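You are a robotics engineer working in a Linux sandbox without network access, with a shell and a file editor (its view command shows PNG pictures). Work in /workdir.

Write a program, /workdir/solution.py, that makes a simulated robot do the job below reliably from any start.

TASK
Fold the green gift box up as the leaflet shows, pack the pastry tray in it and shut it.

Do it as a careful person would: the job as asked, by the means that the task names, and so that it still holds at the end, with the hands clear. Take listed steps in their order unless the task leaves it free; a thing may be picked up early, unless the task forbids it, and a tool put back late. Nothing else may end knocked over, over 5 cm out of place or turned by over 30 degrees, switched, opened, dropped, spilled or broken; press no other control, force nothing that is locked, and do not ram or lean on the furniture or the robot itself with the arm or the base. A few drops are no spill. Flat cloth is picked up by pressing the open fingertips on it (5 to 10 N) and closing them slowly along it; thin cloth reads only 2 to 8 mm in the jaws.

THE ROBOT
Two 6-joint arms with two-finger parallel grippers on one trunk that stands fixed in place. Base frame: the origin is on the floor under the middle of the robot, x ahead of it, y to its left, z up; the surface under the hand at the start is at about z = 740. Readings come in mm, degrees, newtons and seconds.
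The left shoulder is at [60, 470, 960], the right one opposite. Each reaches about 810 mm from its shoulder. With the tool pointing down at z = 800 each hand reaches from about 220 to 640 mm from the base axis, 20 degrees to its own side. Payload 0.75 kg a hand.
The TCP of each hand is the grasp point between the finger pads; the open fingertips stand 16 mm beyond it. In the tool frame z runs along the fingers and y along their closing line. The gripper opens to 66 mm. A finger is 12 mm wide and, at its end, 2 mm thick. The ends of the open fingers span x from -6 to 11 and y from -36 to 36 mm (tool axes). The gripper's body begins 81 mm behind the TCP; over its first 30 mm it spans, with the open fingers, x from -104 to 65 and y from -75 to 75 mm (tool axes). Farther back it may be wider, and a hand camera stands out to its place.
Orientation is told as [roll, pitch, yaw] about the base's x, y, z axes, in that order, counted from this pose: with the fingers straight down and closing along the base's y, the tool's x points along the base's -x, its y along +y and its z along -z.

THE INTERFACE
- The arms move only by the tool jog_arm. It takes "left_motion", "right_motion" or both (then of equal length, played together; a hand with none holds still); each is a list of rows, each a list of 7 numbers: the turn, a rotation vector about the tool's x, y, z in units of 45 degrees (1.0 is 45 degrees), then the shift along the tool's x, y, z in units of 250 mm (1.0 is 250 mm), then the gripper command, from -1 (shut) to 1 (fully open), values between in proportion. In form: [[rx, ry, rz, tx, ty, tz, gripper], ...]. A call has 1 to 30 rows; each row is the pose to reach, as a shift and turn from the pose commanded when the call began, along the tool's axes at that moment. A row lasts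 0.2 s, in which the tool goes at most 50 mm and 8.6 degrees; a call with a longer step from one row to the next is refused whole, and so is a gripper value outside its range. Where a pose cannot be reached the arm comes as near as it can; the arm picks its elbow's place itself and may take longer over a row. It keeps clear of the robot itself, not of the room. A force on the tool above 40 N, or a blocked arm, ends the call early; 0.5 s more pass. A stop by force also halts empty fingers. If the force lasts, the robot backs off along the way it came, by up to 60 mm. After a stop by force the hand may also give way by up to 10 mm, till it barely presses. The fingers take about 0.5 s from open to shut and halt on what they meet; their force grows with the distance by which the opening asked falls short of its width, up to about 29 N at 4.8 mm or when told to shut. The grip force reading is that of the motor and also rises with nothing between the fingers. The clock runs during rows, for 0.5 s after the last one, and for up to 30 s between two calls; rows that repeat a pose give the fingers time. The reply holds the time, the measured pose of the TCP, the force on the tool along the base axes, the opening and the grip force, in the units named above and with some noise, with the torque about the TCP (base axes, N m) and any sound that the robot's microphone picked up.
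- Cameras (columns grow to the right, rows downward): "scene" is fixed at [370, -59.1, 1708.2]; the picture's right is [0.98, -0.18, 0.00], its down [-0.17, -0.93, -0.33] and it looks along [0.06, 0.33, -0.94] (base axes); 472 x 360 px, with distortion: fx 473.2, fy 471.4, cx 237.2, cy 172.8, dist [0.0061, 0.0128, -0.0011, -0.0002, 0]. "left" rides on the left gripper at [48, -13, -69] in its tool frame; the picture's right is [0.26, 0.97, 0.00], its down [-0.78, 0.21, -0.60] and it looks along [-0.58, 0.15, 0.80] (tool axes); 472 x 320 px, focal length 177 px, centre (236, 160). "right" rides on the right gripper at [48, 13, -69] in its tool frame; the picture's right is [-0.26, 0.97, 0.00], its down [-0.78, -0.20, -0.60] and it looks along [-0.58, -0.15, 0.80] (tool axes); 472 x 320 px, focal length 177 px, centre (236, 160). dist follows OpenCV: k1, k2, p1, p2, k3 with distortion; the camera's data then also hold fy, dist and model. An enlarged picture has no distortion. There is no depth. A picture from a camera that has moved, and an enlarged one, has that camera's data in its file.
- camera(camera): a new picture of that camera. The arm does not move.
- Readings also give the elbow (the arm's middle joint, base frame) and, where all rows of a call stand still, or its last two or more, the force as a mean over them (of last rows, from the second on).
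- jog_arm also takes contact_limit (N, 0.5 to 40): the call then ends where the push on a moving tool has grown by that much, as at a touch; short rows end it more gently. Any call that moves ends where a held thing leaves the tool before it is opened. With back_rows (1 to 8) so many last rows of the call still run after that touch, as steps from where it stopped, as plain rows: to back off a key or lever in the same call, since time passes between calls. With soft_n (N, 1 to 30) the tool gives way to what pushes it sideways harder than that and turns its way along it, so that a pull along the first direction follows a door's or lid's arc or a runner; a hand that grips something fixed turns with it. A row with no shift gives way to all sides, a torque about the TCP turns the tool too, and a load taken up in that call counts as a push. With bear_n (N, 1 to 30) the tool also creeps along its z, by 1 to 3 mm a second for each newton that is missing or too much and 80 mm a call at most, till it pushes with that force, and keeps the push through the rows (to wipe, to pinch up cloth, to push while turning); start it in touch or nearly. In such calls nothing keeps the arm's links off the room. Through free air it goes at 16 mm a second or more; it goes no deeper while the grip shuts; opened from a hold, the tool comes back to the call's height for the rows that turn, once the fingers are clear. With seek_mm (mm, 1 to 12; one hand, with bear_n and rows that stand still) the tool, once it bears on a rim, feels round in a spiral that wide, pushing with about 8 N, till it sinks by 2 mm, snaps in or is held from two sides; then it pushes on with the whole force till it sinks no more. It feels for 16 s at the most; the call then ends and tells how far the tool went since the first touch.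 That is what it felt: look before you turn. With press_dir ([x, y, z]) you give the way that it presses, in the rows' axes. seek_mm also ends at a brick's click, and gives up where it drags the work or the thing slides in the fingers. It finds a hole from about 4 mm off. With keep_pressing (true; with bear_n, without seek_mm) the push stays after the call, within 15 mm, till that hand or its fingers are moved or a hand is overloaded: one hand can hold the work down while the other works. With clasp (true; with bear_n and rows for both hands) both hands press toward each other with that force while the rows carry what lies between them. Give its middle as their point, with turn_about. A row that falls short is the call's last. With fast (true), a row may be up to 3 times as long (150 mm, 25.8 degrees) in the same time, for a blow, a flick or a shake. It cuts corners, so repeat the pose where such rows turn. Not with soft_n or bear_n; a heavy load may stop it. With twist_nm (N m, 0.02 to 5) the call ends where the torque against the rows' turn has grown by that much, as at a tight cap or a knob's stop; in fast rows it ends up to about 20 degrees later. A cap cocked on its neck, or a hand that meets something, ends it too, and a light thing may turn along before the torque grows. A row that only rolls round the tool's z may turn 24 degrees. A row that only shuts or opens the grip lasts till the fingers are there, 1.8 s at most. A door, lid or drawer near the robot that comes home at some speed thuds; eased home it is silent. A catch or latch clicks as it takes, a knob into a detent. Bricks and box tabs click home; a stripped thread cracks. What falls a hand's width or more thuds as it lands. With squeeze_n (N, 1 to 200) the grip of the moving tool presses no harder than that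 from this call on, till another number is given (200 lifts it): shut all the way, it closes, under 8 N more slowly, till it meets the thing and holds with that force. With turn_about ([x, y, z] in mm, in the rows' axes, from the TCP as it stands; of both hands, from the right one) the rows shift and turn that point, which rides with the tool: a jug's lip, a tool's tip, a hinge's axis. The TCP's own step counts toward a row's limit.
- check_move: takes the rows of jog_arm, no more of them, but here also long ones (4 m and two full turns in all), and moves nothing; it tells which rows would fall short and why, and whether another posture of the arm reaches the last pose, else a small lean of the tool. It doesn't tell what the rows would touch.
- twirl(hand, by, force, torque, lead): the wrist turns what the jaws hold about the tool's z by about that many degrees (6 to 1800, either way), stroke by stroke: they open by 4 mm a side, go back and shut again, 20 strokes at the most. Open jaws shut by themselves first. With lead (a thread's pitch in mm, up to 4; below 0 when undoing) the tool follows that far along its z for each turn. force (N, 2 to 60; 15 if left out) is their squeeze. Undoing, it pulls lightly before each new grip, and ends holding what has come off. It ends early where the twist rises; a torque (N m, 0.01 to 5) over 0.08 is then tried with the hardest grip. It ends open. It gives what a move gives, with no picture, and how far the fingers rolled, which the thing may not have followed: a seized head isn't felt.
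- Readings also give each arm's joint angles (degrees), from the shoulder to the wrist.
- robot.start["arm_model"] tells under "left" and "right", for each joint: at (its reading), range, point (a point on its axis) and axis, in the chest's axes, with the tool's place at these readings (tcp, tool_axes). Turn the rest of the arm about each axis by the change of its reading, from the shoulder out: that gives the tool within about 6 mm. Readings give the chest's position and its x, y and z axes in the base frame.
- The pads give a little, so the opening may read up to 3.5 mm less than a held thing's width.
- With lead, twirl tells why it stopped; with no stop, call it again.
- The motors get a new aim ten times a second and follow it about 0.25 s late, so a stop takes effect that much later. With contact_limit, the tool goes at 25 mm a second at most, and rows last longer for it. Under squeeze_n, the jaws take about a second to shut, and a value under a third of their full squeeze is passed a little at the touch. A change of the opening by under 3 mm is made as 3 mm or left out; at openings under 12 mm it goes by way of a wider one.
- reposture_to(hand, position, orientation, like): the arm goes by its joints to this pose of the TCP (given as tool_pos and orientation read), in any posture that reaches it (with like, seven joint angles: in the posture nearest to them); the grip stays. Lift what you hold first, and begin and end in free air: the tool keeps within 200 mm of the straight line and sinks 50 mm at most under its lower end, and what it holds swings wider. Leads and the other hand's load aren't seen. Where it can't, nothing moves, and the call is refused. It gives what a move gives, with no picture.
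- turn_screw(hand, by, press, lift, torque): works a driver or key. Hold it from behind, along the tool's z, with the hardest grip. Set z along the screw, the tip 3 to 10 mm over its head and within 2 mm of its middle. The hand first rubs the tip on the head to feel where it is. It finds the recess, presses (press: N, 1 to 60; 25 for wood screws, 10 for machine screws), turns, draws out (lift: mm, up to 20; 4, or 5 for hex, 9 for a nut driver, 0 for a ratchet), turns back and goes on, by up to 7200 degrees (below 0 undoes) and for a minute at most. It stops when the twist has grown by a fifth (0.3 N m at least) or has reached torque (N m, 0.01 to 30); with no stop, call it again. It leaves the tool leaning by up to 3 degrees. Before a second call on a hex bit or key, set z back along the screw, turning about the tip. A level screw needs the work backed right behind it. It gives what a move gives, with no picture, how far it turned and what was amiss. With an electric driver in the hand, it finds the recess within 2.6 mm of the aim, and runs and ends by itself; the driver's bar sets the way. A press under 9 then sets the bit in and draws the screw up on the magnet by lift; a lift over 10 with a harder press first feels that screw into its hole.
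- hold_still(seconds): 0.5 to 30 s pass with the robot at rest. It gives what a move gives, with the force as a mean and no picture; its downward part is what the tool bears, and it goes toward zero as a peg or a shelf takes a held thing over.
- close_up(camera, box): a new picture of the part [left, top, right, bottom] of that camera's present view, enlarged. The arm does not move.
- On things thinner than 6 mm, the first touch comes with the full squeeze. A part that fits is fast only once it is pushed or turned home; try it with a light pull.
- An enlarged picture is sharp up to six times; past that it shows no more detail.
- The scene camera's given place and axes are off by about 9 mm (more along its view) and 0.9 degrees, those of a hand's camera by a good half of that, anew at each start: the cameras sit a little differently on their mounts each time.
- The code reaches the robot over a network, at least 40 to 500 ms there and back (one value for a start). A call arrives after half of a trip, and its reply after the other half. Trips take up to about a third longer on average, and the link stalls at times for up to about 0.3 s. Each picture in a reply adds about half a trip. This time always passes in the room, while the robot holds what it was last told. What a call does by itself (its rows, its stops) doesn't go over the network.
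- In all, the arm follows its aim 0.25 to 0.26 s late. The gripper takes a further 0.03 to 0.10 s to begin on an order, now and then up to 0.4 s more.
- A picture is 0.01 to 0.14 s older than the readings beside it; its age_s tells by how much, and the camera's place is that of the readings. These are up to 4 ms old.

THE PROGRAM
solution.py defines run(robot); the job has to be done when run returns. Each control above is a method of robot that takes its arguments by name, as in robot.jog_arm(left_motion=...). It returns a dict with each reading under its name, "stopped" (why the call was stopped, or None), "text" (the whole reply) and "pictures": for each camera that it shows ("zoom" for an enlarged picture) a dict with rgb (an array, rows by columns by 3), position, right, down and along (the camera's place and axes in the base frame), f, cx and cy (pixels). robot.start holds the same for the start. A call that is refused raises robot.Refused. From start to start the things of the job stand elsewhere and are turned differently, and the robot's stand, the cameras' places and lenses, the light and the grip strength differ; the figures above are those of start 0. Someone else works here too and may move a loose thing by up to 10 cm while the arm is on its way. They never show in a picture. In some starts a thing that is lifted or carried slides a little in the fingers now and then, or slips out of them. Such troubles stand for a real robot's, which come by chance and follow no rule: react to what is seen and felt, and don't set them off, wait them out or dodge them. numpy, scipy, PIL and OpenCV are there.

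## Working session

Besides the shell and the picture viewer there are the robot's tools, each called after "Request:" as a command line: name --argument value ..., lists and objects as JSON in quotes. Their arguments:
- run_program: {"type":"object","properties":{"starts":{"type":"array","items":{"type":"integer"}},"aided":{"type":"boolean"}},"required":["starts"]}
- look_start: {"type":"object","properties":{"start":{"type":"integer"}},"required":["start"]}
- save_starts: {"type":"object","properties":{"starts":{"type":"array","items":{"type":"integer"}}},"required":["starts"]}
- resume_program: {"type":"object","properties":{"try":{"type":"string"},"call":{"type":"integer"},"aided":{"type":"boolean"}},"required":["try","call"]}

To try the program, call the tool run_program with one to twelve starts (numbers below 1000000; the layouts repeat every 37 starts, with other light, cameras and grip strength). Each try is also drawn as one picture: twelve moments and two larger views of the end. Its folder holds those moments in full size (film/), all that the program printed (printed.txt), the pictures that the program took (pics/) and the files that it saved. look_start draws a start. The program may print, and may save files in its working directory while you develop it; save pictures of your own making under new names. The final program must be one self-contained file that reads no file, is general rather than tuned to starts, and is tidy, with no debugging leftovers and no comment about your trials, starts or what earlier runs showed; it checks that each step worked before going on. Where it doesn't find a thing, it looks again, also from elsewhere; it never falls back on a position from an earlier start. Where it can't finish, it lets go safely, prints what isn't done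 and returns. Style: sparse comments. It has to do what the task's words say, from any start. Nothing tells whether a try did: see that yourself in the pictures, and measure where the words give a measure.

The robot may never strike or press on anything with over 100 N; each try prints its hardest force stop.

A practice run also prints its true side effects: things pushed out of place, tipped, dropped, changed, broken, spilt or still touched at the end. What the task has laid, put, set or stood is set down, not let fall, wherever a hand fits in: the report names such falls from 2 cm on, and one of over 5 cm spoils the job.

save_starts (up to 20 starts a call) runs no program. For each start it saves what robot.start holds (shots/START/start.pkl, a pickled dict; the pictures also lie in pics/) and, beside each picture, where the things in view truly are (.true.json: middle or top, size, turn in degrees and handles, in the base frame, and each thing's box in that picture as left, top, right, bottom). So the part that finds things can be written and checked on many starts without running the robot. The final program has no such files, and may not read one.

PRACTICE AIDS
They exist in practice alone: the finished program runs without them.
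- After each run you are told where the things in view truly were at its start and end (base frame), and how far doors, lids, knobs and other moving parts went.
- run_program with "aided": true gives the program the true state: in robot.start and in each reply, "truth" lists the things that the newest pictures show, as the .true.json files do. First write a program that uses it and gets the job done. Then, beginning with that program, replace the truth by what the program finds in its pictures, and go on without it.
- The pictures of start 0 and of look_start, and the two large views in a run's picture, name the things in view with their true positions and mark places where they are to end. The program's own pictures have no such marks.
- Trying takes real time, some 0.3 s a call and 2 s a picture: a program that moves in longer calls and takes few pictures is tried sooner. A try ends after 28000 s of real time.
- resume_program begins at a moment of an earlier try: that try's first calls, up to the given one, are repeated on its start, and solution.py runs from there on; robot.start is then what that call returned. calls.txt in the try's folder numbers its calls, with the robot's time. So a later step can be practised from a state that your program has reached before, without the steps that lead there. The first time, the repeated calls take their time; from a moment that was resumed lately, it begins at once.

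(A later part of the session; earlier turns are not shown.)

Request:
run_program --starts '[304,344,382,420,459,498,536]' --aided true

```text
start 304: the program ran to its end; ended at 605 s after 340 calls; force stops 0; side effects: none; picture: runs/056_start304/film.png
truly, at the start (base frame, mm): green gift box middle [294.0, 171.0, 741.0], turned -73.0 degrees; pastry tray middle [430.0, -82.0, 754.0], turned 155.0 degrees; green gift box inside top [298.0, 173.0, 743.0], turned -73.0 degrees; green gift box right inner wall middle [345.0, 2.0, 741.0], turned to -0.0 degrees (shut 90.0, open 0.0); green gift box right wall top middle [337.0, 31.0, 741.0], turned to -0.0 degrees (shut 90.0, open 0.0); green gift box right outer wall middle [328.0, 60.0, 741.0], turned to -0.0 degrees (shut 90.0, open 0.0); green gift box right front ear middle [251.0, 46.0, 741.0], turned to -0.0 degrees (shut 90.0, open 0.0); green gift box right back ear middle [400.0, 91.0, 741.0], turned to 0.0 degrees (shut 90.0, open 0.0); green gift box left lid wing middle [417.0, 309.0, 741.0], turned to 0.0 degrees (shut 90.0, open 0.0); green gift box left back ear middle [338.0, 297.0, 741.0], turned to 0.0 degrees (shut 90.0, open 0.0); green gift box left wall top middle [252.0, 312.0, 741.0], turned to -0.0 degrees (shut 90.0, open 0.0); green gift box left inner wall middle [243.0, 341.0, 741.0], turned to -0.0 degrees (shut 90.0, open 0.0); green gift box right lid wing middle [473.0, 124.0, 741.0], turned to 0.0 degrees (shut 90.0, open 0.0); green gift box left outer wall middle [261.0, 283.0, 741.0], turned to -0.0 degrees (shut 90.0, open 0.0); green gift box lid middle [444.0, 216.0, 741.0], turned to -0.0 degrees (shut 90.0, open 0.0); green gift box back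 wall middle [370.0, 194.0, 741.0], turned to -0.0 degrees (shut 90.0, open 0.0)
truly, at the end (base frame, mm): green gift box middle [396.0, -1.0, 741.0], turned 88.0 degrees; green gift box left wall top middle [394.0, -86.0, 796.0], turned to 94.2 degrees (shut 90.0, open 0.0); green gift box left outer wall middle [394.0, -90.0, 769.0], turned to 89.5 degrees (shut 90.0, open 0.0); green gift box left inner wall middle [394.0, -82.0, 769.0], turned to 85.1 degrees (shut 90.0, open 0.0); green gift box left lid wing middle [394.0, -77.0, 774.0], turned to 93.6 degrees (shut 90.0, open 0.0)
truly, parts that move: green gift box right inner wall turns from 90 (shut) to 0 (open) degrees: -0 at the start, -0 to 108.4 on the way, 84.4 at the end; green gift box right wall top turns from 90 (shut) to 0 (open) degrees: -0 at the start, -0.2 to 98.6 on the way, 94.8 at the end; green gift box right outer wall turns from 90 (shut) to 0 (open) degrees: -0 at the start, -0.1 to 90.4 on the way, 89.5 at the end; green gift box right front ear turns from 90 (shut) to 0 (open) degrees: -0 at the start, -54.5 to 153.3 on the way, 89.4 at the end; green gift box right back ear turns from 90 (shut) to 0 (open) degrees: 0 at the start, -70.9 to 152 on the way, 89.4 at the end; green gift box left lid wing turns from 90 (shut) to 0 (open) degrees: 0 at the start, 0 to 159.5 on the way, 93.6 at the end; green gift box left back ear turns from 90 (shut) to 0 (open) degrees: 0 at the start, -70.9 to 90 on the way, 89.4 at the end; green gift box left wall top turns from 90 (shut) to 0 (open) degrees: -0 at the start, -0.1 to 94.9 on the way, 94.2 at the end

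start 344: the program ran to its end; ended at 649 s after 390 calls; force stops 0; side effects: none; picture: runs/056_start344/film.png
truly, at the start (base frame, mm): green gift box middle [305.0, 100.0, 741.0], turned -90.0 degrees; pastry tray middle [467.0, -104.0, 754.0], turned -23.0 degrees; green gift box inside top [309.0, 100.0, 743.0], turned -90.0 degrees; green gift box left back ear middle [382.0, 207.0, 741.0], turned to 0.0 degrees (shut 90.0, open 0.0); green gift box left outer wall middle [305.0, 216.0, 741.0], turned to -0.0 degrees (shut 90.0, open 0.0); green gift box left wall top middle [305.0, 247.0, 741.0], turned to -0.0 degrees (shut 90.0, open 0.0); green gift box left lid wing middle [462.0, 197.0, 741.0], turned to 0.0 degrees (shut 90.0, open 0.0); green gift box back wall middle [384.0, 100.0, 741.0], turned to -0.0 degrees (shut 90.0, open 0.0); green gift box left inner wall middle [305.0, 277.0, 741.0], turned to -0.0 degrees (shut 90.0, open 0.0); green gift box lid middle [461.0, 100.0, 741.0], turned to -0.0 degrees (shut 90.0, open 0.0); green gift box left front ear middle [227.0, 207.0, 741.0], turned to -0.0 degrees (shut 90.0, open 0.0); green gift box right inner wall middle [305.0, -77.0, 741.0], turned to -0.0 degrees (shut 90.0, open 0.0); green gift box right wall top middle [305.0, -47.0, 741.0], turned to -0.0 degrees (shut 90.0, open 0.0); green gift box right outer wall middle [305.0, -16.0, 741.0], turned to -0.0 degrees (shut 90.0, open 0.0); green gift box front wall middle [226.0, 100.0, 741.0], turned to 0.0 degrees (shut 90.0, open 0.0); green gift box right back ear middle [382.0, -7.0, 741.0], turned to 0.0 degrees (shut 90.0, open 0.0)
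truly, at the end (base frame, mm): green gift box middle [395.0, -3.0, 741.0], turned 89.0 degrees; green gift box left wall top middle [393.0, -88.0, 796.0], turned to 93.5 degrees (shut 90.0, open 0.0); green gift box right wall top middle [396.0, 82.0, 796.0], turned to 94.9 degrees (shut 90.0, open 0.0); green gift box left outer wall middle [393.0, -92.0, 769.0], turned to 89.5 degrees (shut 90.0, open 0.0); green gift box left back ear middle [365.0, -88.0, 767.0], turned to 89.4 degrees (shut 90.0, open 0.0); green gift box right outer wall middle [396.0, 85.0, 769.0], turned to 89.5 degrees (shut 90.0, open 0.0); green gift box left inner wall middle [394.0, -84.0, 769.0], turned to 85.7 degrees (shut 90.0, open 0.0); green gift box left lid wing middle [393.0, -79.0, 774.0], turned to 92.6 degrees (shut 90.0, open 0.0); green gift box right inner wall middle [396.0, 78.0, 769.0], turned to 84.4 degrees (shut 90.0, open 0.0); green gift box right lid wing middle [395.0, 73.0, 774.0], turned to 93.0 degrees (shut 90.0, open 0.0)
truly, parts that move: green gift box left back ear turns from 90 (shut) to 0 (open) degrees: 0 at the start, -74 to 153.7 on the way, 89.4 at the end; green gift box left outer wall turns from 90 (shut) to 0 (open) degrees: -0 at the start, -0 to 90.4 on the way, 89.5 at the end; green gift box left wall top turns from 90 (shut) to 0 (open) degrees: -0 at the start, -0.1 to 97.8 on the way, 93.5 at the end; green gift box left lid wing turns from 90 (shut) to 0 (open) degrees: 0 at the start, 0 to 157.7 on the way, 92.6 at the end; green gift box back wall turns from 90 (shut) to 0 (open) degrees: -0 at the start, -0 to 161.3 on the way, 91.1 at the end; green gift box left inner wall turns from 90 (shut) to 0 (open) degrees: -0 at the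 start, -0.1 to 108.7 on the way, 85.7 at the end; green gift box lid turns from 90 (shut) to 0 (open) degrees: -0 at the start, -92 to 91.5 on the way, 91.4 at the end; green gift box left front ear turns from 90 (shut) to 0 (open) degrees: -0 at the start, -57.1 to 156 on the way, 89.4 at the end
Trying again: the left wall did not click home

start 382: the program ran to its end; ended at 675 s after 340 calls; force stops 0; side effects: none; picture: runs/056_start382/film.png
truly, at the start (base frame, mm): green gift box middle [379.0, 117.0, 741.0], turned -70.0 degrees; pastry tray middle [512.0, -239.0, 754.0], turned 4.0 degrees; green gift box inside top [383.0, 119.0, 743.0], turned -70.0 degrees; green gift box left front ear middle [270.0, 192.0, 741.0], turned to -0.0 degrees (shut 90.0, open 0.0); green gift box front wall middle [305.0, 91.0, 741.0], turned to 0.0 degrees (shut 90.0, open 0.0); green gift box left outer wall middle [340.0, 226.0, 741.0], turned to -0.0 degrees (shut 90.0, open 0.0); green gift box right front ear middle [342.0, -10.0, 741.0], turned to -0.0 degrees (shut 90.0, open 0.0); green gift box left wall top middle [330.0, 255.0, 741.0], turned to -0.0 degrees (shut 90.0, open 0.0); green gift box right inner wall middle [439.0, -49.0, 741.0], turned to -0.0 degrees (shut 90.0, open 0.0); green gift box right wall top middle [429.0, -21.0, 741.0], turned to -0.0 degrees (shut 90.0, open 0.0); green gift box left inner wall middle [319.0, 284.0, 741.0], turned to -0.0 degrees (shut 90.0, open 0.0); green gift box left back ear middle [416.0, 244.0, 741.0], turned to 0.0 degrees (shut 90.0, open 0.0); green gift box back wall middle [454.0, 144.0, 741.0], turned to -0.0 degrees (shut 90.0, open 0.0); green gift box right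 outer wall middle [418.0, 8.0, 741.0], turned to -0.0 degrees (shut 90.0, open 0.0); green gift box right back ear middle [488.0, 42.0, 741.0], turned to 0.0 degrees (shut 90.0, open 0.0); green gift box left lid wing middle [494.0, 261.0, 741.0], turned to 0.0 degrees (shut 90.0, open 0.0)
truly, at the end (base frame, mm): green gift box middle [390.0, -3.0, 741.0], turned 89.0 degrees; green gift box left wall top middle [389.0, -88.0, 796.0], turned to 94.0 degrees (shut 90.0, open 0.0); green gift box right wall top middle [391.0, 82.0, 796.0], turned to 94.3 degrees (shut 90.0, open 0.0); green gift box left outer wall middle [389.0, -92.0, 769.0], turned to 89.5 degrees (shut 90.0, open 0.0); green gift box left inner wall middle [389.0, -84.0, 769.0], turned to 85.2 degrees (shut 90.0, open 0.0); green gift box left lid wing middle [388.0, -79.0, 775.0], turned to 92.4 degrees (shut 90.0, open 0.0); green gift box right outer wall middle [391.0, 85.0, 769.0], turned to 89.5 degrees (shut 90.0, open 0.0); green gift box right inner wall middle [391.0, 78.0, 769.0], turned to 84.9 degrees (shut 90.0, open 0.0); green gift box right lid wing middle [390.0, 73.0, 775.0], turned to 91.9 degrees (shut 90.0, open 0.0)
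truly, parts that move: green gift box left front ear turns from 90 (shut) to 0 (open) degrees: -0 at the start, -59.6 to 158.3 on the way, 89.4 at the end; green gift box front wall turns from 90 (shut) to 0 (open) degrees: 0 at the start, 0 to 155.2 on the way, 89.3 at the end; green gift box left outer wall turns from 90 (shut) to 0 (open) degrees: -0 at the start, -0 to 90.4 on the way, 89.5 at the end; green gift box right front ear turns from 90 (shut) to 0 (open) degrees: -0 at the start, -59.6 to 156.1 on the way, 89.4 at the end; green gift box left wall top turns from 90 (shut) to 0 (open) degrees: -0 at the start, -0 to 98.5 on the way, 94 at the end; green gift box right inner wall turns from 90 (shut) to 0 (open) degrees: -0 at the start, -0 to 104.7 on the way, 84.9 at the end; green gift box right wall top turns from 90 (shut) to 0 (open) degrees: -0 at the start, -0.2 to 94.8 on the way, 94.3 at the end; green gift box left inner wall turns from 90 (shut) to 0 (open) degrees: -0 at the start, -0 to 100.3 on the way, 85.2 at the end

start 420: the program ran to its end; ended at 37 s after 38 calls; force stops 0; side effects: none; picture: runs/056_start420/film.png
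truly, at the start (base frame, mm): green gift box middle [342.0, 78.0, 741.0], turned -35.0 degrees; pastry tray middle [420.0, -227.0, 754.0], turned -52.0 degrees; green gift box inside top [344.0, 81.0, 743.0], turned -35.0 degrees; green gift box left back ear middle [299.0, 204.0, 741.0], turned to 0.0 degrees (shut 90.0, open 0.0); green gift box left outer wall middle [247.0, 145.0, 741.0], turned to -0.0 degrees (shut 90.0, open 0.0); green gift box back wall middle [388.0, 143.0, 741.0], turned to -0.0 degrees (shut 90.0, open 0.0); green gift box left wall top middle [222.0, 163.0, 741.0], turned to -0.0 degrees (shut 90.0, open 0.0); green gift box left lid wing middle [354.0, 262.0, 741.0], turned to 0.0 degrees (shut 90.0, open 0.0); green gift box left inner wall middle [198.0, 181.0, 741.0], turned to -0.0 degrees (shut 90.0, open 0.0); green gift box lid middle [433.0, 206.0, 741.0], turned to -0.0 degrees (shut 90.0, open 0.0); green gift box left front ear middle [209.0, 77.0, 741.0], turned to -0.0 degrees (shut 90.0, open 0.0); green gift box front wall middle [296.0, 14.0, 741.0], turned to 0.0 degrees (shut 90.0, open 0.0); green gift box right back ear middle [474.0, 79.0, 741.0], turned to 0.0 degrees (shut 90.0, open 0.0); green gift box right outer wall middle [436.0, 11.0, 741.0], turned to -0.0 degrees (shut 90.0, open 0.0); green gift box tuck flap middle [475.0, 266.0, 741.0], turned to -0.0 degrees (shut 90.0, open 0.0); green gift box right lid wing middle [512.0, 150.0, 741.0], turned to 0.0 degrees (shut 90.0, open 0.0)
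truly, at the end (base frame, mm): green gift box middle [342.0, 78.0, 741.0], turned -35.0 degrees; pastry tray middle [420.0, -227.0, 754.0], turned -52.0 degrees; green gift box inside top [344.0, 81.0, 743.0], turned -35.0 degrees
truly, parts that move: green gift box left back ear turns from 90 (shut) to 0 (open) degrees: 0 at the start, 0 to 0 on the way, 0 at the end; green gift box left outer wall turns from 90 (shut) to 0 (open) degrees: -0 at the start, -0 to -0 on the way, -0 at the end; green gift box back wall turns from 90 (shut) to 0 (open) degrees: -0 at the start, -0 to -0 on the way, -0 at the end; green gift box left wall top turns from 90 (shut) to 0 (open) degrees: -0 at the start, -0 to -0 on the way, -0 at the end; green gift box left lid wing turns from 90 (shut) to 0 (open) degrees: 0 at the start, 0 to 0 on the way, 0 at the end; green gift box left inner wall turns from 90 (shut) to 0 (open) degrees: -0 at the start, -0 to -0 on the way, -0 at the end; green gift box lid turns from 90 (shut) to 0 (open) degrees: -0 at the start, -0 to -0 on the way, -0 at the end; green gift box left front ear turns from 90 (shut) to 0 (open) degrees: -0 at the start, -0 to -0 on the way, -0 at the end
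Trying again: the box is not in sight
Trying again: the box is not in sight
Trying again: the box is not in sight
Trying again: the box is not in sight
Trying again: the box is not in sight
Trying again: the box is not in sight
Trying again: the box is not in sight

start 459: the program ran to its end; ended at 584 s after 340 calls; force stops 0; side effects: none; picture: runs/056_start459/film.png
truly, at the start (base frame, mm): green gift box middle [329.0, 72.0, 741.0], turned -111.0 degrees; pastry tray middle [352.0, -213.0, 754.0], turned -22.0 degrees; green gift box inside top [333.0, 70.0, 743.0], turned -111.0 degrees; green gift box left outer wall middle [370.0, 180.0, 741.0], turned to -0.0 degrees (shut 90.0, open 0.0); green gift box left wall top middle [381.0, 209.0, 741.0], turned to -0.0 degrees (shut 90.0, open 0.0); green gift box left inner wall middle [391.0, 237.0, 741.0], turned to -0.0 degrees (shut 90.0, open 0.0); green gift box left back ear middle [440.0, 145.0, 741.0], turned to 0.0 degrees (shut 90.0, open 0.0); green gift box left front ear middle [294.0, 200.0, 741.0], turned to -0.0 degrees (shut 90.0, open 0.0); green gift box back wall middle [403.0, 44.0, 741.0], turned to -0.0 degrees (shut 90.0, open 0.0); green gift box front wall middle [255.0, 100.0, 741.0], turned to 0.0 degrees (shut 90.0, open 0.0); green gift box left lid wing middle [510.0, 107.0, 741.0], turned to 0.0 degrees (shut 90.0, open 0.0); green gift box right back ear middle [364.0, -56.0, 741.0], turned to 0.0 degrees (shut 90.0, open 0.0); green gift box right lid wing middle [442.0, -74.0, 741.0], turned to 0.0 degrees (shut 90.0, open 0.0); green gift box right inner wall middle [267.0, -94.0, 741.0], turned to -0.0 degrees (shut 90.0, open 0.0);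 green gift box right wall top middle [277.0, -66.0, 741.0], turned to -0.0 degrees (shut 90.0, open 0.0); green gift box right outer wall middle [288.0, -37.0, 741.0], turned to -0.0 degrees (shut 90.0, open 0.0)
truly, at the end (base frame, mm): green gift box middle [403.0, -1.0, 741.0], turned 88.0 degrees; green gift box right wall top middle [407.0, 84.0, 796.0], turned to 94.7 degrees (shut 90.0, open 0.0); green gift box left wall top middle [400.0, -86.0, 796.0], turned to 93.2 degrees (shut 90.0, open 0.0); green gift box right outer wall middle [407.0, 87.0, 769.0], turned to 89.5 degrees (shut 90.0, open 0.0); green gift box left outer wall middle [400.0, -89.0, 769.0], turned to 89.5 degrees (shut 90.0, open 0.0); green gift box left back ear middle [371.0, -85.0, 767.0], turned to 89.4 degrees (shut 90.0, open 0.0); green gift box right inner wall middle [407.0, 80.0, 769.0], turned to 84.6 degrees (shut 90.0, open 0.0); green gift box right lid wing middle [405.0, 74.0, 774.0], turned to 94.9 degrees (shut 90.0, open 0.0); green gift box left inner wall middle [400.0, -82.0, 769.0], turned to 86.0 degrees (shut 90.0, open 0.0); green gift box left lid wing middle [399.0, -77.0, 774.0], turned to 92.1 degrees (shut 90.0, open 0.0)
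truly, parts that move: green gift box left outer wall turns from 90 (shut) to 0 (open) degrees: -0 at the start, -0 to 90.4 on the way, 89.5 at the end; green gift box left wall top turns from 90 (shut) to 0 (open) degrees: -0 at the start, -0.1 to 95.3 on the way, 93.2 at the end; green gift box left inner wall turns from 90 (shut) to 0 (open) degrees: -0 at the start, -0.2 to 109.4 on the way, 86 at the end; green gift box left back ear turns from 90 (shut) to 0 (open) degrees: 0 at the start, -71.4 to 89.9 on the way, 89.4 at the end; green gift box left front ear turns from 90 (shut) to 0 (open) degrees: -0 at the start, -58.1 to 154.7 on the way, 89.4 at the end; green gift box back wall turns from 90 (shut) to 0 (open) degrees: -0 at the start, -0 to 160.4 on the way, 91.1 at the end; green gift box front wall turns from 90 (shut) to 0 (open) degrees: 0 at the start, 0 to 154.7 on the way, 89.3 at the end; green gift box left lid wing turns from 90 (shut) to 0 (open) degrees: 0 at the start, 0 to 157.1 on the way, 92.1 at the end

start 498: the program ran to its end; ended at 644 s after 371 calls; force stops 0; side effects: none; picture: runs/056_start498/film.png
truly, at the start (base frame, mm): green gift box middle [363.0, 20.0, 741.0], turned -70.0 degrees; pastry tray middle [307.0, -222.0, 754.0], turned 55.0 degrees; green gift box inside top [366.0, 21.0, 743.0], turned -70.0 degrees; green gift box right inner wall middle [422.0, -147.0, 741.0], turned to -0.0 degrees (shut 90.0, open 0.0); green gift box right wall top middle [412.0, -119.0, 741.0], turned to -0.0 degrees (shut 90.0, open 0.0); green gift box right front ear middle [326.0, -107.0, 741.0], turned to -0.0 degrees (shut 90.0, open 0.0); green gift box right outer wall middle [402.0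, -90.0, 741.0], turned to -0.0 degrees (shut 90.0, open 0.0); green gift box right back ear middle [472.0, -55.0, 741.0], turned to 0.0 degrees (shut 90.0, open 0.0); green gift box left outer wall middle [324.0, 129.0, 741.0], turned to -0.0 degrees (shut 90.0, open 0.0); green gift box left wall top middle [313.0, 158.0, 741.0], turned to -0.0 degrees (shut 90.0, open 0.0); green gift box left inner wall middle [303.0, 186.0, 741.0], turned to -0.0 degrees (shut 90.0, open 0.0); green gift box left back ear middle [400.0, 147.0, 741.0], turned to 0.0 degrees (shut 90.0, open 0.0); green gift box front wall middle [288.0, -7.0, 741.0], turned to 0.0 degrees (shut 90.0, open 0.0); green gift box left front ear middle [253.0, 95.0, 741.0], turned to -0.0 degrees (shut 90.0, open 0.0); green gift box back wall middle [437.0, 46.0, 741.0], turned to -0.0 degrees (shut 90.0, open 0.0); green gift box left lid wing middle [478.0, 164.0, 741.0], turned to 0.0 degrees (shut 90.0, open 0.0)
truly, at the end (base frame, mm): green gift box middle [394.0, 3.0, 741.0], turned 91.0 degrees; green gift box right wall top middle [394.0, 88.0, 796.0], turned to 94.3 degrees (shut 90.0, open 0.0); green gift box left wall top middle [395.0, -83.0, 796.0], turned to 93.3 degrees (shut 90.0, open 0.0); green gift box right outer wall middle [394.0, 91.0, 769.0], turned to 89.5 degrees (shut 90.0, open 0.0); green gift box right inner wall middle [394.0, 84.0, 769.0], turned to 84.9 degrees (shut 90.0, open 0.0); green gift box left outer wall middle [395.0, -86.0, 769.0], turned to 89.5 degrees (shut 90.0, open 0.0); green gift box right lid wing middle [393.0, 79.0, 774.0], turned to 92.2 degrees (shut 90.0, open 0.0); green gift box left inner wall middle [395.0, -79.0, 769.0], turned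 to 86.0 degrees (shut 90.0, open 0.0); green gift box left lid wing middle [394.0, -74.0, 774.0], turned to 92.0 degrees (shut 90.0, open 0.0)
truly, parts that move: green gift box right inner wall turns from 90 (shut) to 0 (open) degrees: -0 at the start, -0.2 to 100 on the way, 84.9 at the end; green gift box right wall top turns from 90 (shut) to 0 (open) degrees: -0 at the start, -0.2 to 99.3 on the way, 94.3 at the end; green gift box right front ear turns from 90 (shut) to 0 (open) degrees: -0 at the start, -55.9 to 153.1 on the way, 89.4 at the end; green gift box right outer wall turns from 90 (shut) to 0 (open) degrees: -0 at the start, -0 to 90.4 on the way, 89.5 at the end; green gift box right back ear turns from 90 (shut) to 0 (open) degrees: 0 at the start, -67.3 to 89.9 on the way, 89.4 at the end; green gift box left outer wall turns from 90 (shut) to 0 (open) degrees: -0 at the start, -0.1 to 90.4 on the way, 89.5 at the end; green gift box left wall top turns from 90 (shut) to 0 (open) degrees: -0 at the start, -0.2 to 97.2 on the way, 93.3 at the end; green gift box left inner wall turns from 90 (shut) to 0 (open) degrees: -0 at the start, -0.2 to 100.2 on the way, 86 at the end
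Trying again: the tray is no longer under the hand
Trying again: stopped in row 2 (right hand): the held thing left the tool; the commanded pose is now the measured one

start 536: the program ran to its end; ended at 570 s after 343 calls; force stops 0; side effects: none; picture: runs/056_start536/film.png
truly, at the start (base frame, mm): green gift box middle [312.0, 270.0, 741.0], turned -93.0 degrees; pastry tray middle [484.0, -54.0, 754.0], turned 67.0 degrees; green gift box inside top [316.0, 270.0, 743.0], turned -93.0 degrees; green gift box right inner wall middle [303.0, 94.0, 741.0], turned to -0.0 degrees (shut 90.0, open 0.0); green gift box right wall top middle [304.0, 124.0, 741.0], turned to -0.0 degrees (shut 90.0, open 0.0); green gift box right back ear middle [384.0, 159.0, 741.0], turned to 0.0 degrees (shut 90.0, open 0.0); green gift box right outer wall middle [306.0, 155.0, 741.0], turned to -0.0 degrees (shut 90.0, open 0.0); green gift box right lid wing middle [464.0, 165.0, 741.0], turned to 0.0 degrees (shut 90.0, open 0.0); green gift box right front ear middle [229.0, 167.0, 741.0], turned to -0.0 degrees (shut 90.0, open 0.0); green gift box left wall top middle [320.0, 417.0, 741.0], turned to -0.0 degrees (shut 90.0, open 0.0); green gift box left front ear middle [240.0, 382.0, 741.0], turned to -0.0 degrees (shut 90.0, open 0.0); green gift box left inner wall middle [321.0, 447.0, 741.0], turned to -0.0 degrees (shut 90.0, open 0.0); green gift box left outer wall middle [318.0, 386.0, 741.0], turned to -0.0 degrees (shut 90.0, open 0.0); green gift box left back ear middle [395.0, 373.0, 741.0], turned to 0.0 degrees (shut 90.0, open 0.0); green gift box back wall middle [391.0, 266.0, 741.0], turned to -0.0 degrees (shut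 90.0, open 0.0); green gift box front wall middle [233.0, 275.0, 741.0], turned to 0.0 degrees (shut 90.0, open 0.0)
truly, at the end (base frame, mm): green gift box right wall top middle [402.0, 93.0, 796.0], turned to 94.1 degrees (shut 90.0, open 0.0); green gift box right outer wall middle [402.0, 96.0, 769.0], turned to 89.5 degrees (shut 90.0, open 0.0); green gift box left wall top middle [407.0, -77.0, 797.0], turned to 85.5 degrees (shut 90.0, open 0.0); green gift box right inner wall middle [402.0, 89.0, 769.0], turned to 85.1 degrees (shut 90.0, open 0.0); green gift box right lid wing middle [401.0, 85.0, 774.0], turned to 90.6 degrees (shut 90.0, open 0.0); green gift box left outer wall middle [408.0, -81.0, 769.0], turned to 89.5 degrees (shut 90.0, open 0.0); green gift box left inner wall middle [407.0, -74.0, 770.0], turned to 93.7 degrees (shut 90.0, open 0.0); green gift box left lid wing middle [406.0, -69.0, 774.0], turned to 91.7 degrees (shut 90.0, open 0.0); leaflet middle [717.0, 259.0, 873.0], turned -89.0 degrees
truly, parts that move: green gift box right inner wall turns from 90 (shut) to 0 (open) degrees: -0 at the start, -0.1 to 107 on the way, 85.1 at the end; green gift box right wall top turns from 90 (shut) to 0 (open) degrees: -0 at the start, -0.2 to 99 on the way, 94.1 at the end; green gift box right back ear turns from 90 (shut) to 0 (open) degrees: 0 at the start, -68.8 to 89.9 on the way, 89.4 at the end; green gift box right outer wall turns from 90 (shut) to 0 (open) degrees: -0 at the start, -0.1 to 90.4 on the way, 89.5 at the end; green gift box right lid wing turns from 90 (shut) to 0 (open) degrees: 0 at the start, 0 to 154.9 on the way, 90.6 at the end; green gift box right front ear turns from 90 (shut) to 0 (open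) degrees: -0 at the start, -54.7 to 153.4 on the way, 89.4 at the end; green gift box left wall top turns from 90 (shut) to 0 (open) degrees: -0 at the start, -0.2 to 95.7 on the way, 85.5 at the end; green gift box left front ear turns from 90 (shut) to 0 (open) degrees: -0 at the start, -54.7 to 158.7 on the way, 89.4 at the end
```

```bash
cd /workdir && ./sm 7; for r in runs/056*; do grep " look " $r/log.txt | tail -1 | sed -E 's/ (Lo|Ro|RFe|RBe|LFe|LBe)=-?[0-9]+//g; s/\| est.* (lid=[0-9]+).*/| \1/' | cut -c1-170; done
```

```text
056_start304: DONE
056_start344: [7 the left wall did not click home] DONE
056_start382: DONE
056_start420: [0 the box is not in sight] [0 the box is not in sight] [0 the box is not in sight] [0 the box is not in sight] [0 the box is not in sight] [0 the box is not in sight] [0 the box is not in sight] GAVE UP
056_start459: DONE
056_start498: [1 the tray is no longer under the hand] [10 stopped in row 2 (right hand): the held thing left the tool;] DONE
056_start536: DONE
604.7 look 917 0.97 |  Lt=94 Li=85 Lw=94 | lid=86
648.6 look 959 0.99 | box 395,-3,741 y179 t0 Lt=94 Rt=95 Ri=84 Li=86 Lw=93 Rw=93 | lid=86
674.8 look 985 0.98 | box 390,-3,741 y179 t0 Lt=94 Rt=94 Ri=85 Li=85 Lw=92 Rw=92 | lid=88
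583.5 look 832 0.91 | box 403,-1,741 y178 t0 Lt=93 Rt=95 Ri=85 Li=86 Lw=92 Rw=95 | lid=87
644.0 look 939 0.98 | box 394,3,741 y181 t0 Lt=93 Rt=94 Ri=85 Li=86 Lw=92 Rw=92 | lid=87
569.5 look 866 0.94 |  Lt=86 Rt=94 Ri=85 Li=94 Lw=92 Rw=91 | lid=88
```

```bash
cd /workdir && ls && wc -l src/*.py && ls runs | tail -12 && ls runs/056_start420 runs/056_start420/pics && cat runs/056_start420/printed.txt | head -40
```

```text
__pycache__
an1.py
an2.py
an3.py
an4.py
cal1.py
cal2.py
d1.py
d10.py
d2.py
d3.py
d4.py
d5.py
d6.py
d7.py
d8.py
d9.py
dry.py
f1.py
f2.py
geo.py
lg
lib.py
mk.sh
mont.py
outl.py
pics
rect.py
replay.py
res.py
runs
shots
sm
solution.py
src
src_045
src_046
src_051
src_054
start0
sub.py
sv.py
t1.py
t10.py
t11.py
t12.py
t13.py
t14.py
t15.py
t16.py
t17.py
t18.py
t19.py
t2.py
t3.py
t4.py
t5.py
t6.py
t7.py
t8.py
t9.py
top.py
v
   207 src/arm.py
   127 src/arm_old.py
    74 src/dbg.py
     2 src/e.py
    11 src/e2.py
    28 src/e3.py
    35 src/e4.py
   127 src/eyes.py
    39 src/fing.py
   177 src/fold1.py
   151 src/fold2.py
   139 src/fold3.py
    23 src/fold9.py
   317 src/job.py
    79 src/kin.py
   100 src/model.py
   144 src/see.py
     1 src/state.py
    53 src/tray.py
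  1834 total
055_start151
055_start189
055_start228
055_start266
055_start75
056_start304
056_start344
056_start382
056_start420
056_start459
056_start498
056_start536
runs/056_start420:
calls.txt
film
film.png
log.pkl
log.txt
pics
printed.txt
solution.py
views.pkl

runs/056_start420/pics:
000_left.json
000_left.png
000_right.json
000_right.png
000_scene.json
000_scene.png
005_scene.json
005_scene.png
010_scene.json
010_scene.png
015_scene.json
015_scene.png
020_scene.json
020_scene.png
025_scene.json
025_scene.png
030_scene.json
030_scene.png
035_scene.json
035_scene.png
Trying again: the box is not in sight
Trying again: the box is not in sight
Trying again: the box is not in sight
Trying again: the box is not in sight
Trying again: the box is not in sight
Trying again: the box is not in sight
Trying again: the box is not in sight
```

```bash
cd /workdir && cat src/see.py src/eyes.py
```

```text
PIXEL = 0.5


class View:
    """A picture and its pinhole camera. card is 1 on green card, 0 on the dark robot and -1 elsewhere."""

    def __init__(self, picture):
        self.rgb = np.asarray(picture['rgb'], np.float32)
        self.p = np.array(picture['position'], float)
        self.R = Rotation.from_matrix(np.array([picture[k] for k in ('right', 'down', 'along')]).T).as_matrix()
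        self.f = np.array([picture['f'], picture.get('fy', picture['f'])])
        self.c = np.array([picture['cx'], picture['cy']])
        red, green, _ = cv2.GaussianBlur(self.rgb, (0, 0), 0.6).transpose(2, 0, 1)
        pale = (red > 0.6 * np.percentile(red, 98)) & (red > 0.85 * green) & (red < 1.5 * green)
        if pale.mean() > 0.02:
            red = red * np.median(green[pale] / red[pale]) * 1.1
        self.tint, self.light = green - red, green + red
        self.green = self.tint / (self.light + 12)
        lit = self.light > 0.4 * np.percentile(self.light, 95)
        card = cv2.morphologyEx(np.uint8(self.green > 0.1), cv2.MORPH_CLOSE, np.ones((5, 5)))
        self.card = np.where(card, 1, -1.0 * lit).astype(np.float32)
        self.size = np.array(self.tint.shape[::-1])

    def project(self, points, pose=None):
        p, R = pose or (self.p, self.R)
        local = (np.asarray(points) - p) @ R
        return self.c + self.f * local[..., :2] / np.maximum(local[..., 2:], 5)

    def on_plane(self, pixels, z):
        rays = (np.asarray(pixels, float) - self.c) / self.f @ self.R.T[:2] + self.R[:, 2]
        return self.p + rays * (z - self.p[2]) / rays[..., 2:]

    def sample(self, image, pixels):
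        pixels = np.asarray(pixels, np.float32) - PIXEL
        return cv2.remap(image, pixels[..., 0], pixels[..., 1], cv2.INTER_LINEAR, borderMode=cv2.BORDER_REPLICATE)

    def holds(self, pixels, margin=3):
        return ((pixels > margin) & (pixels < self.size - margin)).all(-1)

    def edges(self, pixels, normals, reach):
        """How far along each normal the green card gives way to the lighter table, and where it does at all."""
        steps = np.arange(-reach - 4, reach + 4.1, 0.5)
        line = pixels[:, None] + steps[:, None] * normals[:, None]
        green, tint, light = (self.sample(image, line) for image in (self.green, self.tint, self.light))
        inner, outer = slice(0, -12), slice(12, None)
        drop = tint[:, 4:-8] - tint[:, 8:-4]
        fine = (green[:, inner] > 0.12) & (green[:, outer] < 0.06) & (light[:, outer] > 1.1 * light[:, inner])
        fine &= self.holds(line[:, inner], 1) & self.holds(line[:, outer], 1)
        score = np.where(fine, drop, 0) / (1 + (steps[6:-6] / reach) ** 2)
        best = score.argmax(1)
        rows = np.arange(len(pixels))[:, None]
        window = tint[rows, best[:, None] + np.arange(13)]
        share = np.clip((window - window[:, -1:]) / np.maximum(window[:, :1] - window[:, -1:], 1), 0, 1)
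        return steps[best] + 0.5 * (share.sum(1) - 0.5), score.max(1) > 0


def make_samples(spacing=4):
    samples = []
    for index, (_, _, _, outline) in enumerate(PANELS.values()):
        for a, b in zip(outline, np.roll(outline, -1, 0)):
            count = max(1, round(np.linalg.norm(b - a) / spacing))
            samples += [(index, *(a + (b - a) * (k + 0.5) / count), *unit(b - a)) for k in range(count)]
    samples = np.array(samples)
    return samples[:, 0].astype(int), samples[:, 1:4], samples[:, 4:]


OWNER, RIM, RUN = make_samples()


def rim_points(frames, eye):
    """The rim samples and their directions, on the face of each panel that the eye sees."""
    R, t = (np.array(part)[OWNER] for part in zip(*frames.values()))
    points = np.einsum('nij,nj->ni', R, RIM) + t
    face = np.clip(8 * (R[:, :, 2] * (eye - points)).sum(1) / np.linalg.norm(eye - points, axis=1), -1, 1)
    return points + CARD / 2 * face[:, None] * R[:, :, 2], np.einsum('nij,nj->ni', R, RUN)


def silhouette(view, frames, pose=None):
    mask = np.zeros(view.tint.shape, np.uint8)
    eye, axes = pose or (view.p, view.R)
    for name, (R, t) in frames.items():
        corners = PANELS[name][3] @ R.T + t
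        corners += CARD / 2 * R[:, 2] * np.sign(R[:, 2] @ (eye - corners[0]))
        depth = (corners - eye) @ axes[:, 2] - 8
        kept = []
        for a, b, da, db in zip(corners, np.roll(corners, -1, 0), depth, np.roll(depth, -1)):
            kept += [a] * int(da > 0) + [a + (b - a) * da / (da - db or 1)] * int(da * db < 0)
        if kept:
            cv2.fillPoly(mask, [np.round((view.project(kept, pose) - PIXEL) * 16).astype(np.int32)], 1, shift=4)
    return mask


def outline(view, frames, pose=None):
    """Indices, pixels and outward normals of the rim samples that lie on the silhouette."""
    eye, axes = pose or (view.p, view.R)
    points, runs = rim_points(frames, eye)
    pixels = view.project(points, pose)
    normals = (view.project(points + 0.1 * runs, pose) - pixels) @ [[0, 1], [-1, 0]]
    normals /= np.linalg.norm(normals, axis=1, keepdims=True) + 1e-9
    mask = silhouette(view, frames, pose)
    near, far = (view.sample(mask, pixels[:, None] + np.array([k, 2 * k])[:, None] * normals[:, None]) for k in (1.8, -1.8))
    normals[near[:, 0] > far[:, 0]] *= -1
    keep = (near[:, 0] != far[:, 0]) & (np.minimum(near[:, 1], far[:, 1]) == 0) & view.holds(pixels)
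    keep &= (points - eye) @ axes[:, 2] > 20
    return np.flatnonzero(keep), pixels[keep], normals[keep]


def agreement(views, frames):
    """The share of the unhidden outline at which the green card does end."""
    good = bad = 0
    for view in views:
        _, pixels, normals = outline(view, frames)
        if len(pixels):
            inside, outside = view.sample(view.card, pixels[:, None] + np.array([[-4], [4]]) * normals[:, None]).T
            good += ((inside > 0) & (outside < 0)).sum()
            bad += ((inside < 0) | (outside > 0)).sum()
    return good / (good + bad + 5)


def fit_edges(views, scene, x, spread, reaches):
    """Fit x so that scene(x), which gives the panel frames and a pose for each view, meets the seen edges."""
    x0, x, spread = np.array(x, float), np.array(x, float), np.array(spread, float)
    for reach in reaches:
        frames, poses = scene(x)
        found = []
        for view, pose in zip(views, poses):
            index, pixels, normals = outline(view, frames, pose)
            gap, seen = view.edges(pixels, normals, reach) if len(index) else (np.zeros(0), np.zeros(0, bool))
            found.append((index[seen], (pixels + gap[:, None] * normals)[seen], normals[seen]))

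        def misses(x):
            frames, poses = scene(x)
            return np.concatenate([((view.project(rim_points(frames, pose[0])[0][index], pose) - pixels) * normals).sum(1)
                                   for view, pose, (index, pixels, normals) in zip(views, poses, found)])

        miss = misses(x)
        J = np.array([(misses(x + 0.01 * d) - miss) / 0.01 for d in np.diag(spread)]).T
        step, noise = np.zeros(len(x)), max(0.5, reach / 5)
        for scale in (3 * noise, 1.5 * noise, noise, noise):
            weight = 1 / (1 + ((miss + J @ step) / scale) ** 2) ** 2 / (3 * noise) ** 2
            info = J.T @ (weight[:, None] * J) + np.eye(len(x))
            step = -np.linalg.solve(info, J.T @ (weight * miss) + (x - x0) / spread)
        x = x + step * spread
    return x, int((np.abs(miss + J @ step) < 1.2).sum()), info / np.outer(spread, spread)
def find_box(view, box, yaws):
    """Place and heading of the box, folded as it is thought to be, in a scene picture, or None."""
    cell = 4.0
    x, y = np.meshgrid(np.arange(-150, 950, cell), np.arange(-700, 800, cell), indexing='ij')
    pixels = view.project(np.dstack([x, y, np.full_like(x, TABLE)]))
    votes = (view.holds(pixels, 0) * view.sample(view.card, pixels)).astype(np.float32)
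    best = 0.35, None
    for yaw in yaws:
        shape = np.zeros((151, 151), np.uint8)
        for name, (R, t) in box.frames({**box.state, 'yaw': yaw}).items():
            shadow = view.on_plane(view.project(PANELS[name][3] @ R.T + t), TABLE) - box.at(0, 0, 0)
            cv2.fillPoly(shape, [np.round(shadow[:, 1::-1] / cell + 75).astype(np.int32)], 1)
        shape = 2.0 * shape - cv2.dilate(shape, np.ones((11, 11)))
        score = cv2.matchTemplate(votes, shape.astype(np.float32), cv2.TM_CCORR) / np.abs(shape).sum()
        i, j = np.unravel_index(score.argmax(), score.shape)
        if score[i, j] > best[0]:
            best = score[i, j], (x[i + 75, j + 75], y[i + 75, j + 75], yaw)
    return best[1]


def nudged(pose, x):
    return pose[0] + x[:3], rot(np.radians(x[3:6])) @ pose[1]


def sight_blank(view, box, spread, reach):
    """Pose of a camera in the frame of the flat blank and the root of its information, or None."""
    frames, best = box.frames(), (None, 60, None)
    for guess in np.vstack([np.zeros(6), np.random.default_rng(0).normal(0, 0.45, (6 * (reach > 12), 6)) * spread]):
        reaches = [r for r in (24, 16, 10, 6, 4, 3, 3) if r <= reach]
        fit = fit_edges([view], lambda x: (frames, [nudged((view.p, view.R), x)]), guess, spread, reaches)
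        best = max(best, fit, key=lambda fit: fit[1])
    if best[0] is None:
        return None
    view.p, view.R = p, R = nudged((view.p, view.R), best[0])
    if agreement([view], frames) < 0.7:
        return None
    axes, origin = frames['base']
    cover = np.linalg.inv(best[2]) + np.diag([0.4] * 3 + [0.08] * 3) ** 2
    return axes.T @ (p - origin), axes.T @ R, np.linalg.cholesky(np.linalg.inv(cover)).T


class Eyes:
    """The three cameras, calibrated together with the arms on the flat blank."""

    ARM_SPREAD = np.array([1.5, 1.5, 1.5, 2.5, 2.5, 2.5, 3, 3, 2, 5, 5, 7, 0.5, 0.5, 0.5])
    SCENE_SPREAD = np.array([7, 7, 12, 0.8, 0.8, 0.8])

    def __init__(self, rig):
        self.rig, self.robot = rig, rig.robot
        self.nominal = View(rig.robot.start['pictures']['scene'])
        self.errors = np.zeros(6)
        self.sightings, self.places, self.fingers = [], [], []
        self.told_mounts = {}
        for name, arm in rig.arms.items():
            view, (p, R) = View(rig.robot.start['pictures'][name]), arm.told
            self.told_mounts[name] = R.T @ (view.p - p), R.T @ view.R

    def scene(self, points=None):
        """A scene picture, enlarged to the given points if there are any."""
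        if points is None:
            view = View(self.robot.camera(camera='scene')['pictures']['scene'])
        else:
            pixels = self.nominal.project(points, nudged((self.nominal.p, self.nominal.R), self.errors))
            middle = (pixels.min(0) + pixels.max(0)) / 2
            half = self.nominal.size / 2 * np.clip(((np.ptp(pixels, axis=0) + 20) / self.nominal.size).max(), 0.2, 1)
            middle = np.clip(middle, half, self.nominal.size - half)
            view = View(self.robot.close_up(camera='scene', box=np.r_[middle - half, middle + half].tolist())['pictures']['zoom'])
        view.p, view.R = nudged((self.nominal.p, self.nominal.R), self.errors)
        return view

    def hand(self, arm):
        view = View(self.robot.camera(camera=arm.name)['pictures'][arm.name])
        offset, axes = self.told_mounts[arm.name]
        R = view.R @ axes.T
        arm.q = arm.chain.solve(view.p - R @ offset, R, arm.q)
        view.p, view.R = arm.eye()
        return view

    def survey(self, box, arms):
        """Sight the flat blank with the scene camera and these hands, and refit the calibration and its place."""
        sure = len(self.places) >= 2
        view = self.scene(box.corners())
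        box.fit([view], drift=20)
        sighting = sight_blank(view, box, 1.5 * self.SCENE_SPREAD, 6)
        if sighting is None:
            raise Failed('the blank is not where it was')
        self.sightings.append((len(self.places), None, None, *sighting))
        for arm in arms:
            view = self.hand(arm)
            sighting = sight_blank(view, box, np.repeat([7, 2.0] if sure else [20, 5.0], 3), 16 if sure else 24)
            if sighting is not None:
                self.sightings.append((len(self.places), arm, arm.q, *sighting))
            for sign in (1, -1):
                corners = finger_corners(view, arm.name, arm.width, sign) if arm.width > 60 else None
                if corners is not None:
                    self.fingers.append((arm, finger_points(arm.width, sign)[1:3], (corners - view.c) / view.f))
        self.places.append(box.place().tolist())
        self.calibrate()
        box.put(self.places[-1])

    def calibrate(self):
        arms = list(self.rig.arms.values())
        spread = np.r_[self.ARM_SPREAD, self.ARM_SPREAD, self.SCENE_SPREAD]

        def misses(x):
            errors, places, out = dict(zip(arms, x[:30].reshape(2, 15))), x[36:].reshape(-1, 3), [x[:36] / spread]
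            for index, arm, q, p, R, weight in self.sightings:
                eye, axes = arm.eye(q, errors[arm]) if arm else nudged((self.nominal.p, self.nominal.R), x[30:36])
                heading = turn(UP, places[index, 2])
                origin = np.r_[places[index, :2], TABLE + CARD / 2]
                out.append(weight @ np.r_[origin + heading @ p - eye, np.degrees(rotvec(heading @ R @ axes.T))])
            mounts = {arm: arm.mount(errors[arm]) for arm in arms}
            for arm, points, rays in self.fingers:
                local = (points - mounts[arm][0]) @ mounts[arm][1]
                out.append(((local[:, :2] / local[:, 2:] - rays) / 0.008).ravel())
            return out

        x = np.r_[arms[0].errors, arms[1].errors, self.errors, np.ravel(self.places)]
        for scale in 200, 40, 15, 8, 5, 5:
            parts = misses(x)
            miss = np.concatenate(parts)
            weight = np.concatenate([np.full(len(part), 1 / (1 + part @ part / scale ** 2)) for part in parts])
            weight[:36] = 1
            J = np.array([(np.concatenate(misses(x + step)) - miss) / 0.01 for step in 0.01 * np.eye(len(x))]).T
            x = x - np.linalg.lstsq(weight[:, None] * J, weight * miss, rcond=None)[0]
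        arms[0].errors, arms[1].errors, self.errors, self.places = x[:15], x[15:30], x[30:36], x[36:].reshape(-1, 3).tolist()
        self.misfit = np.concatenate(misses(x))
```

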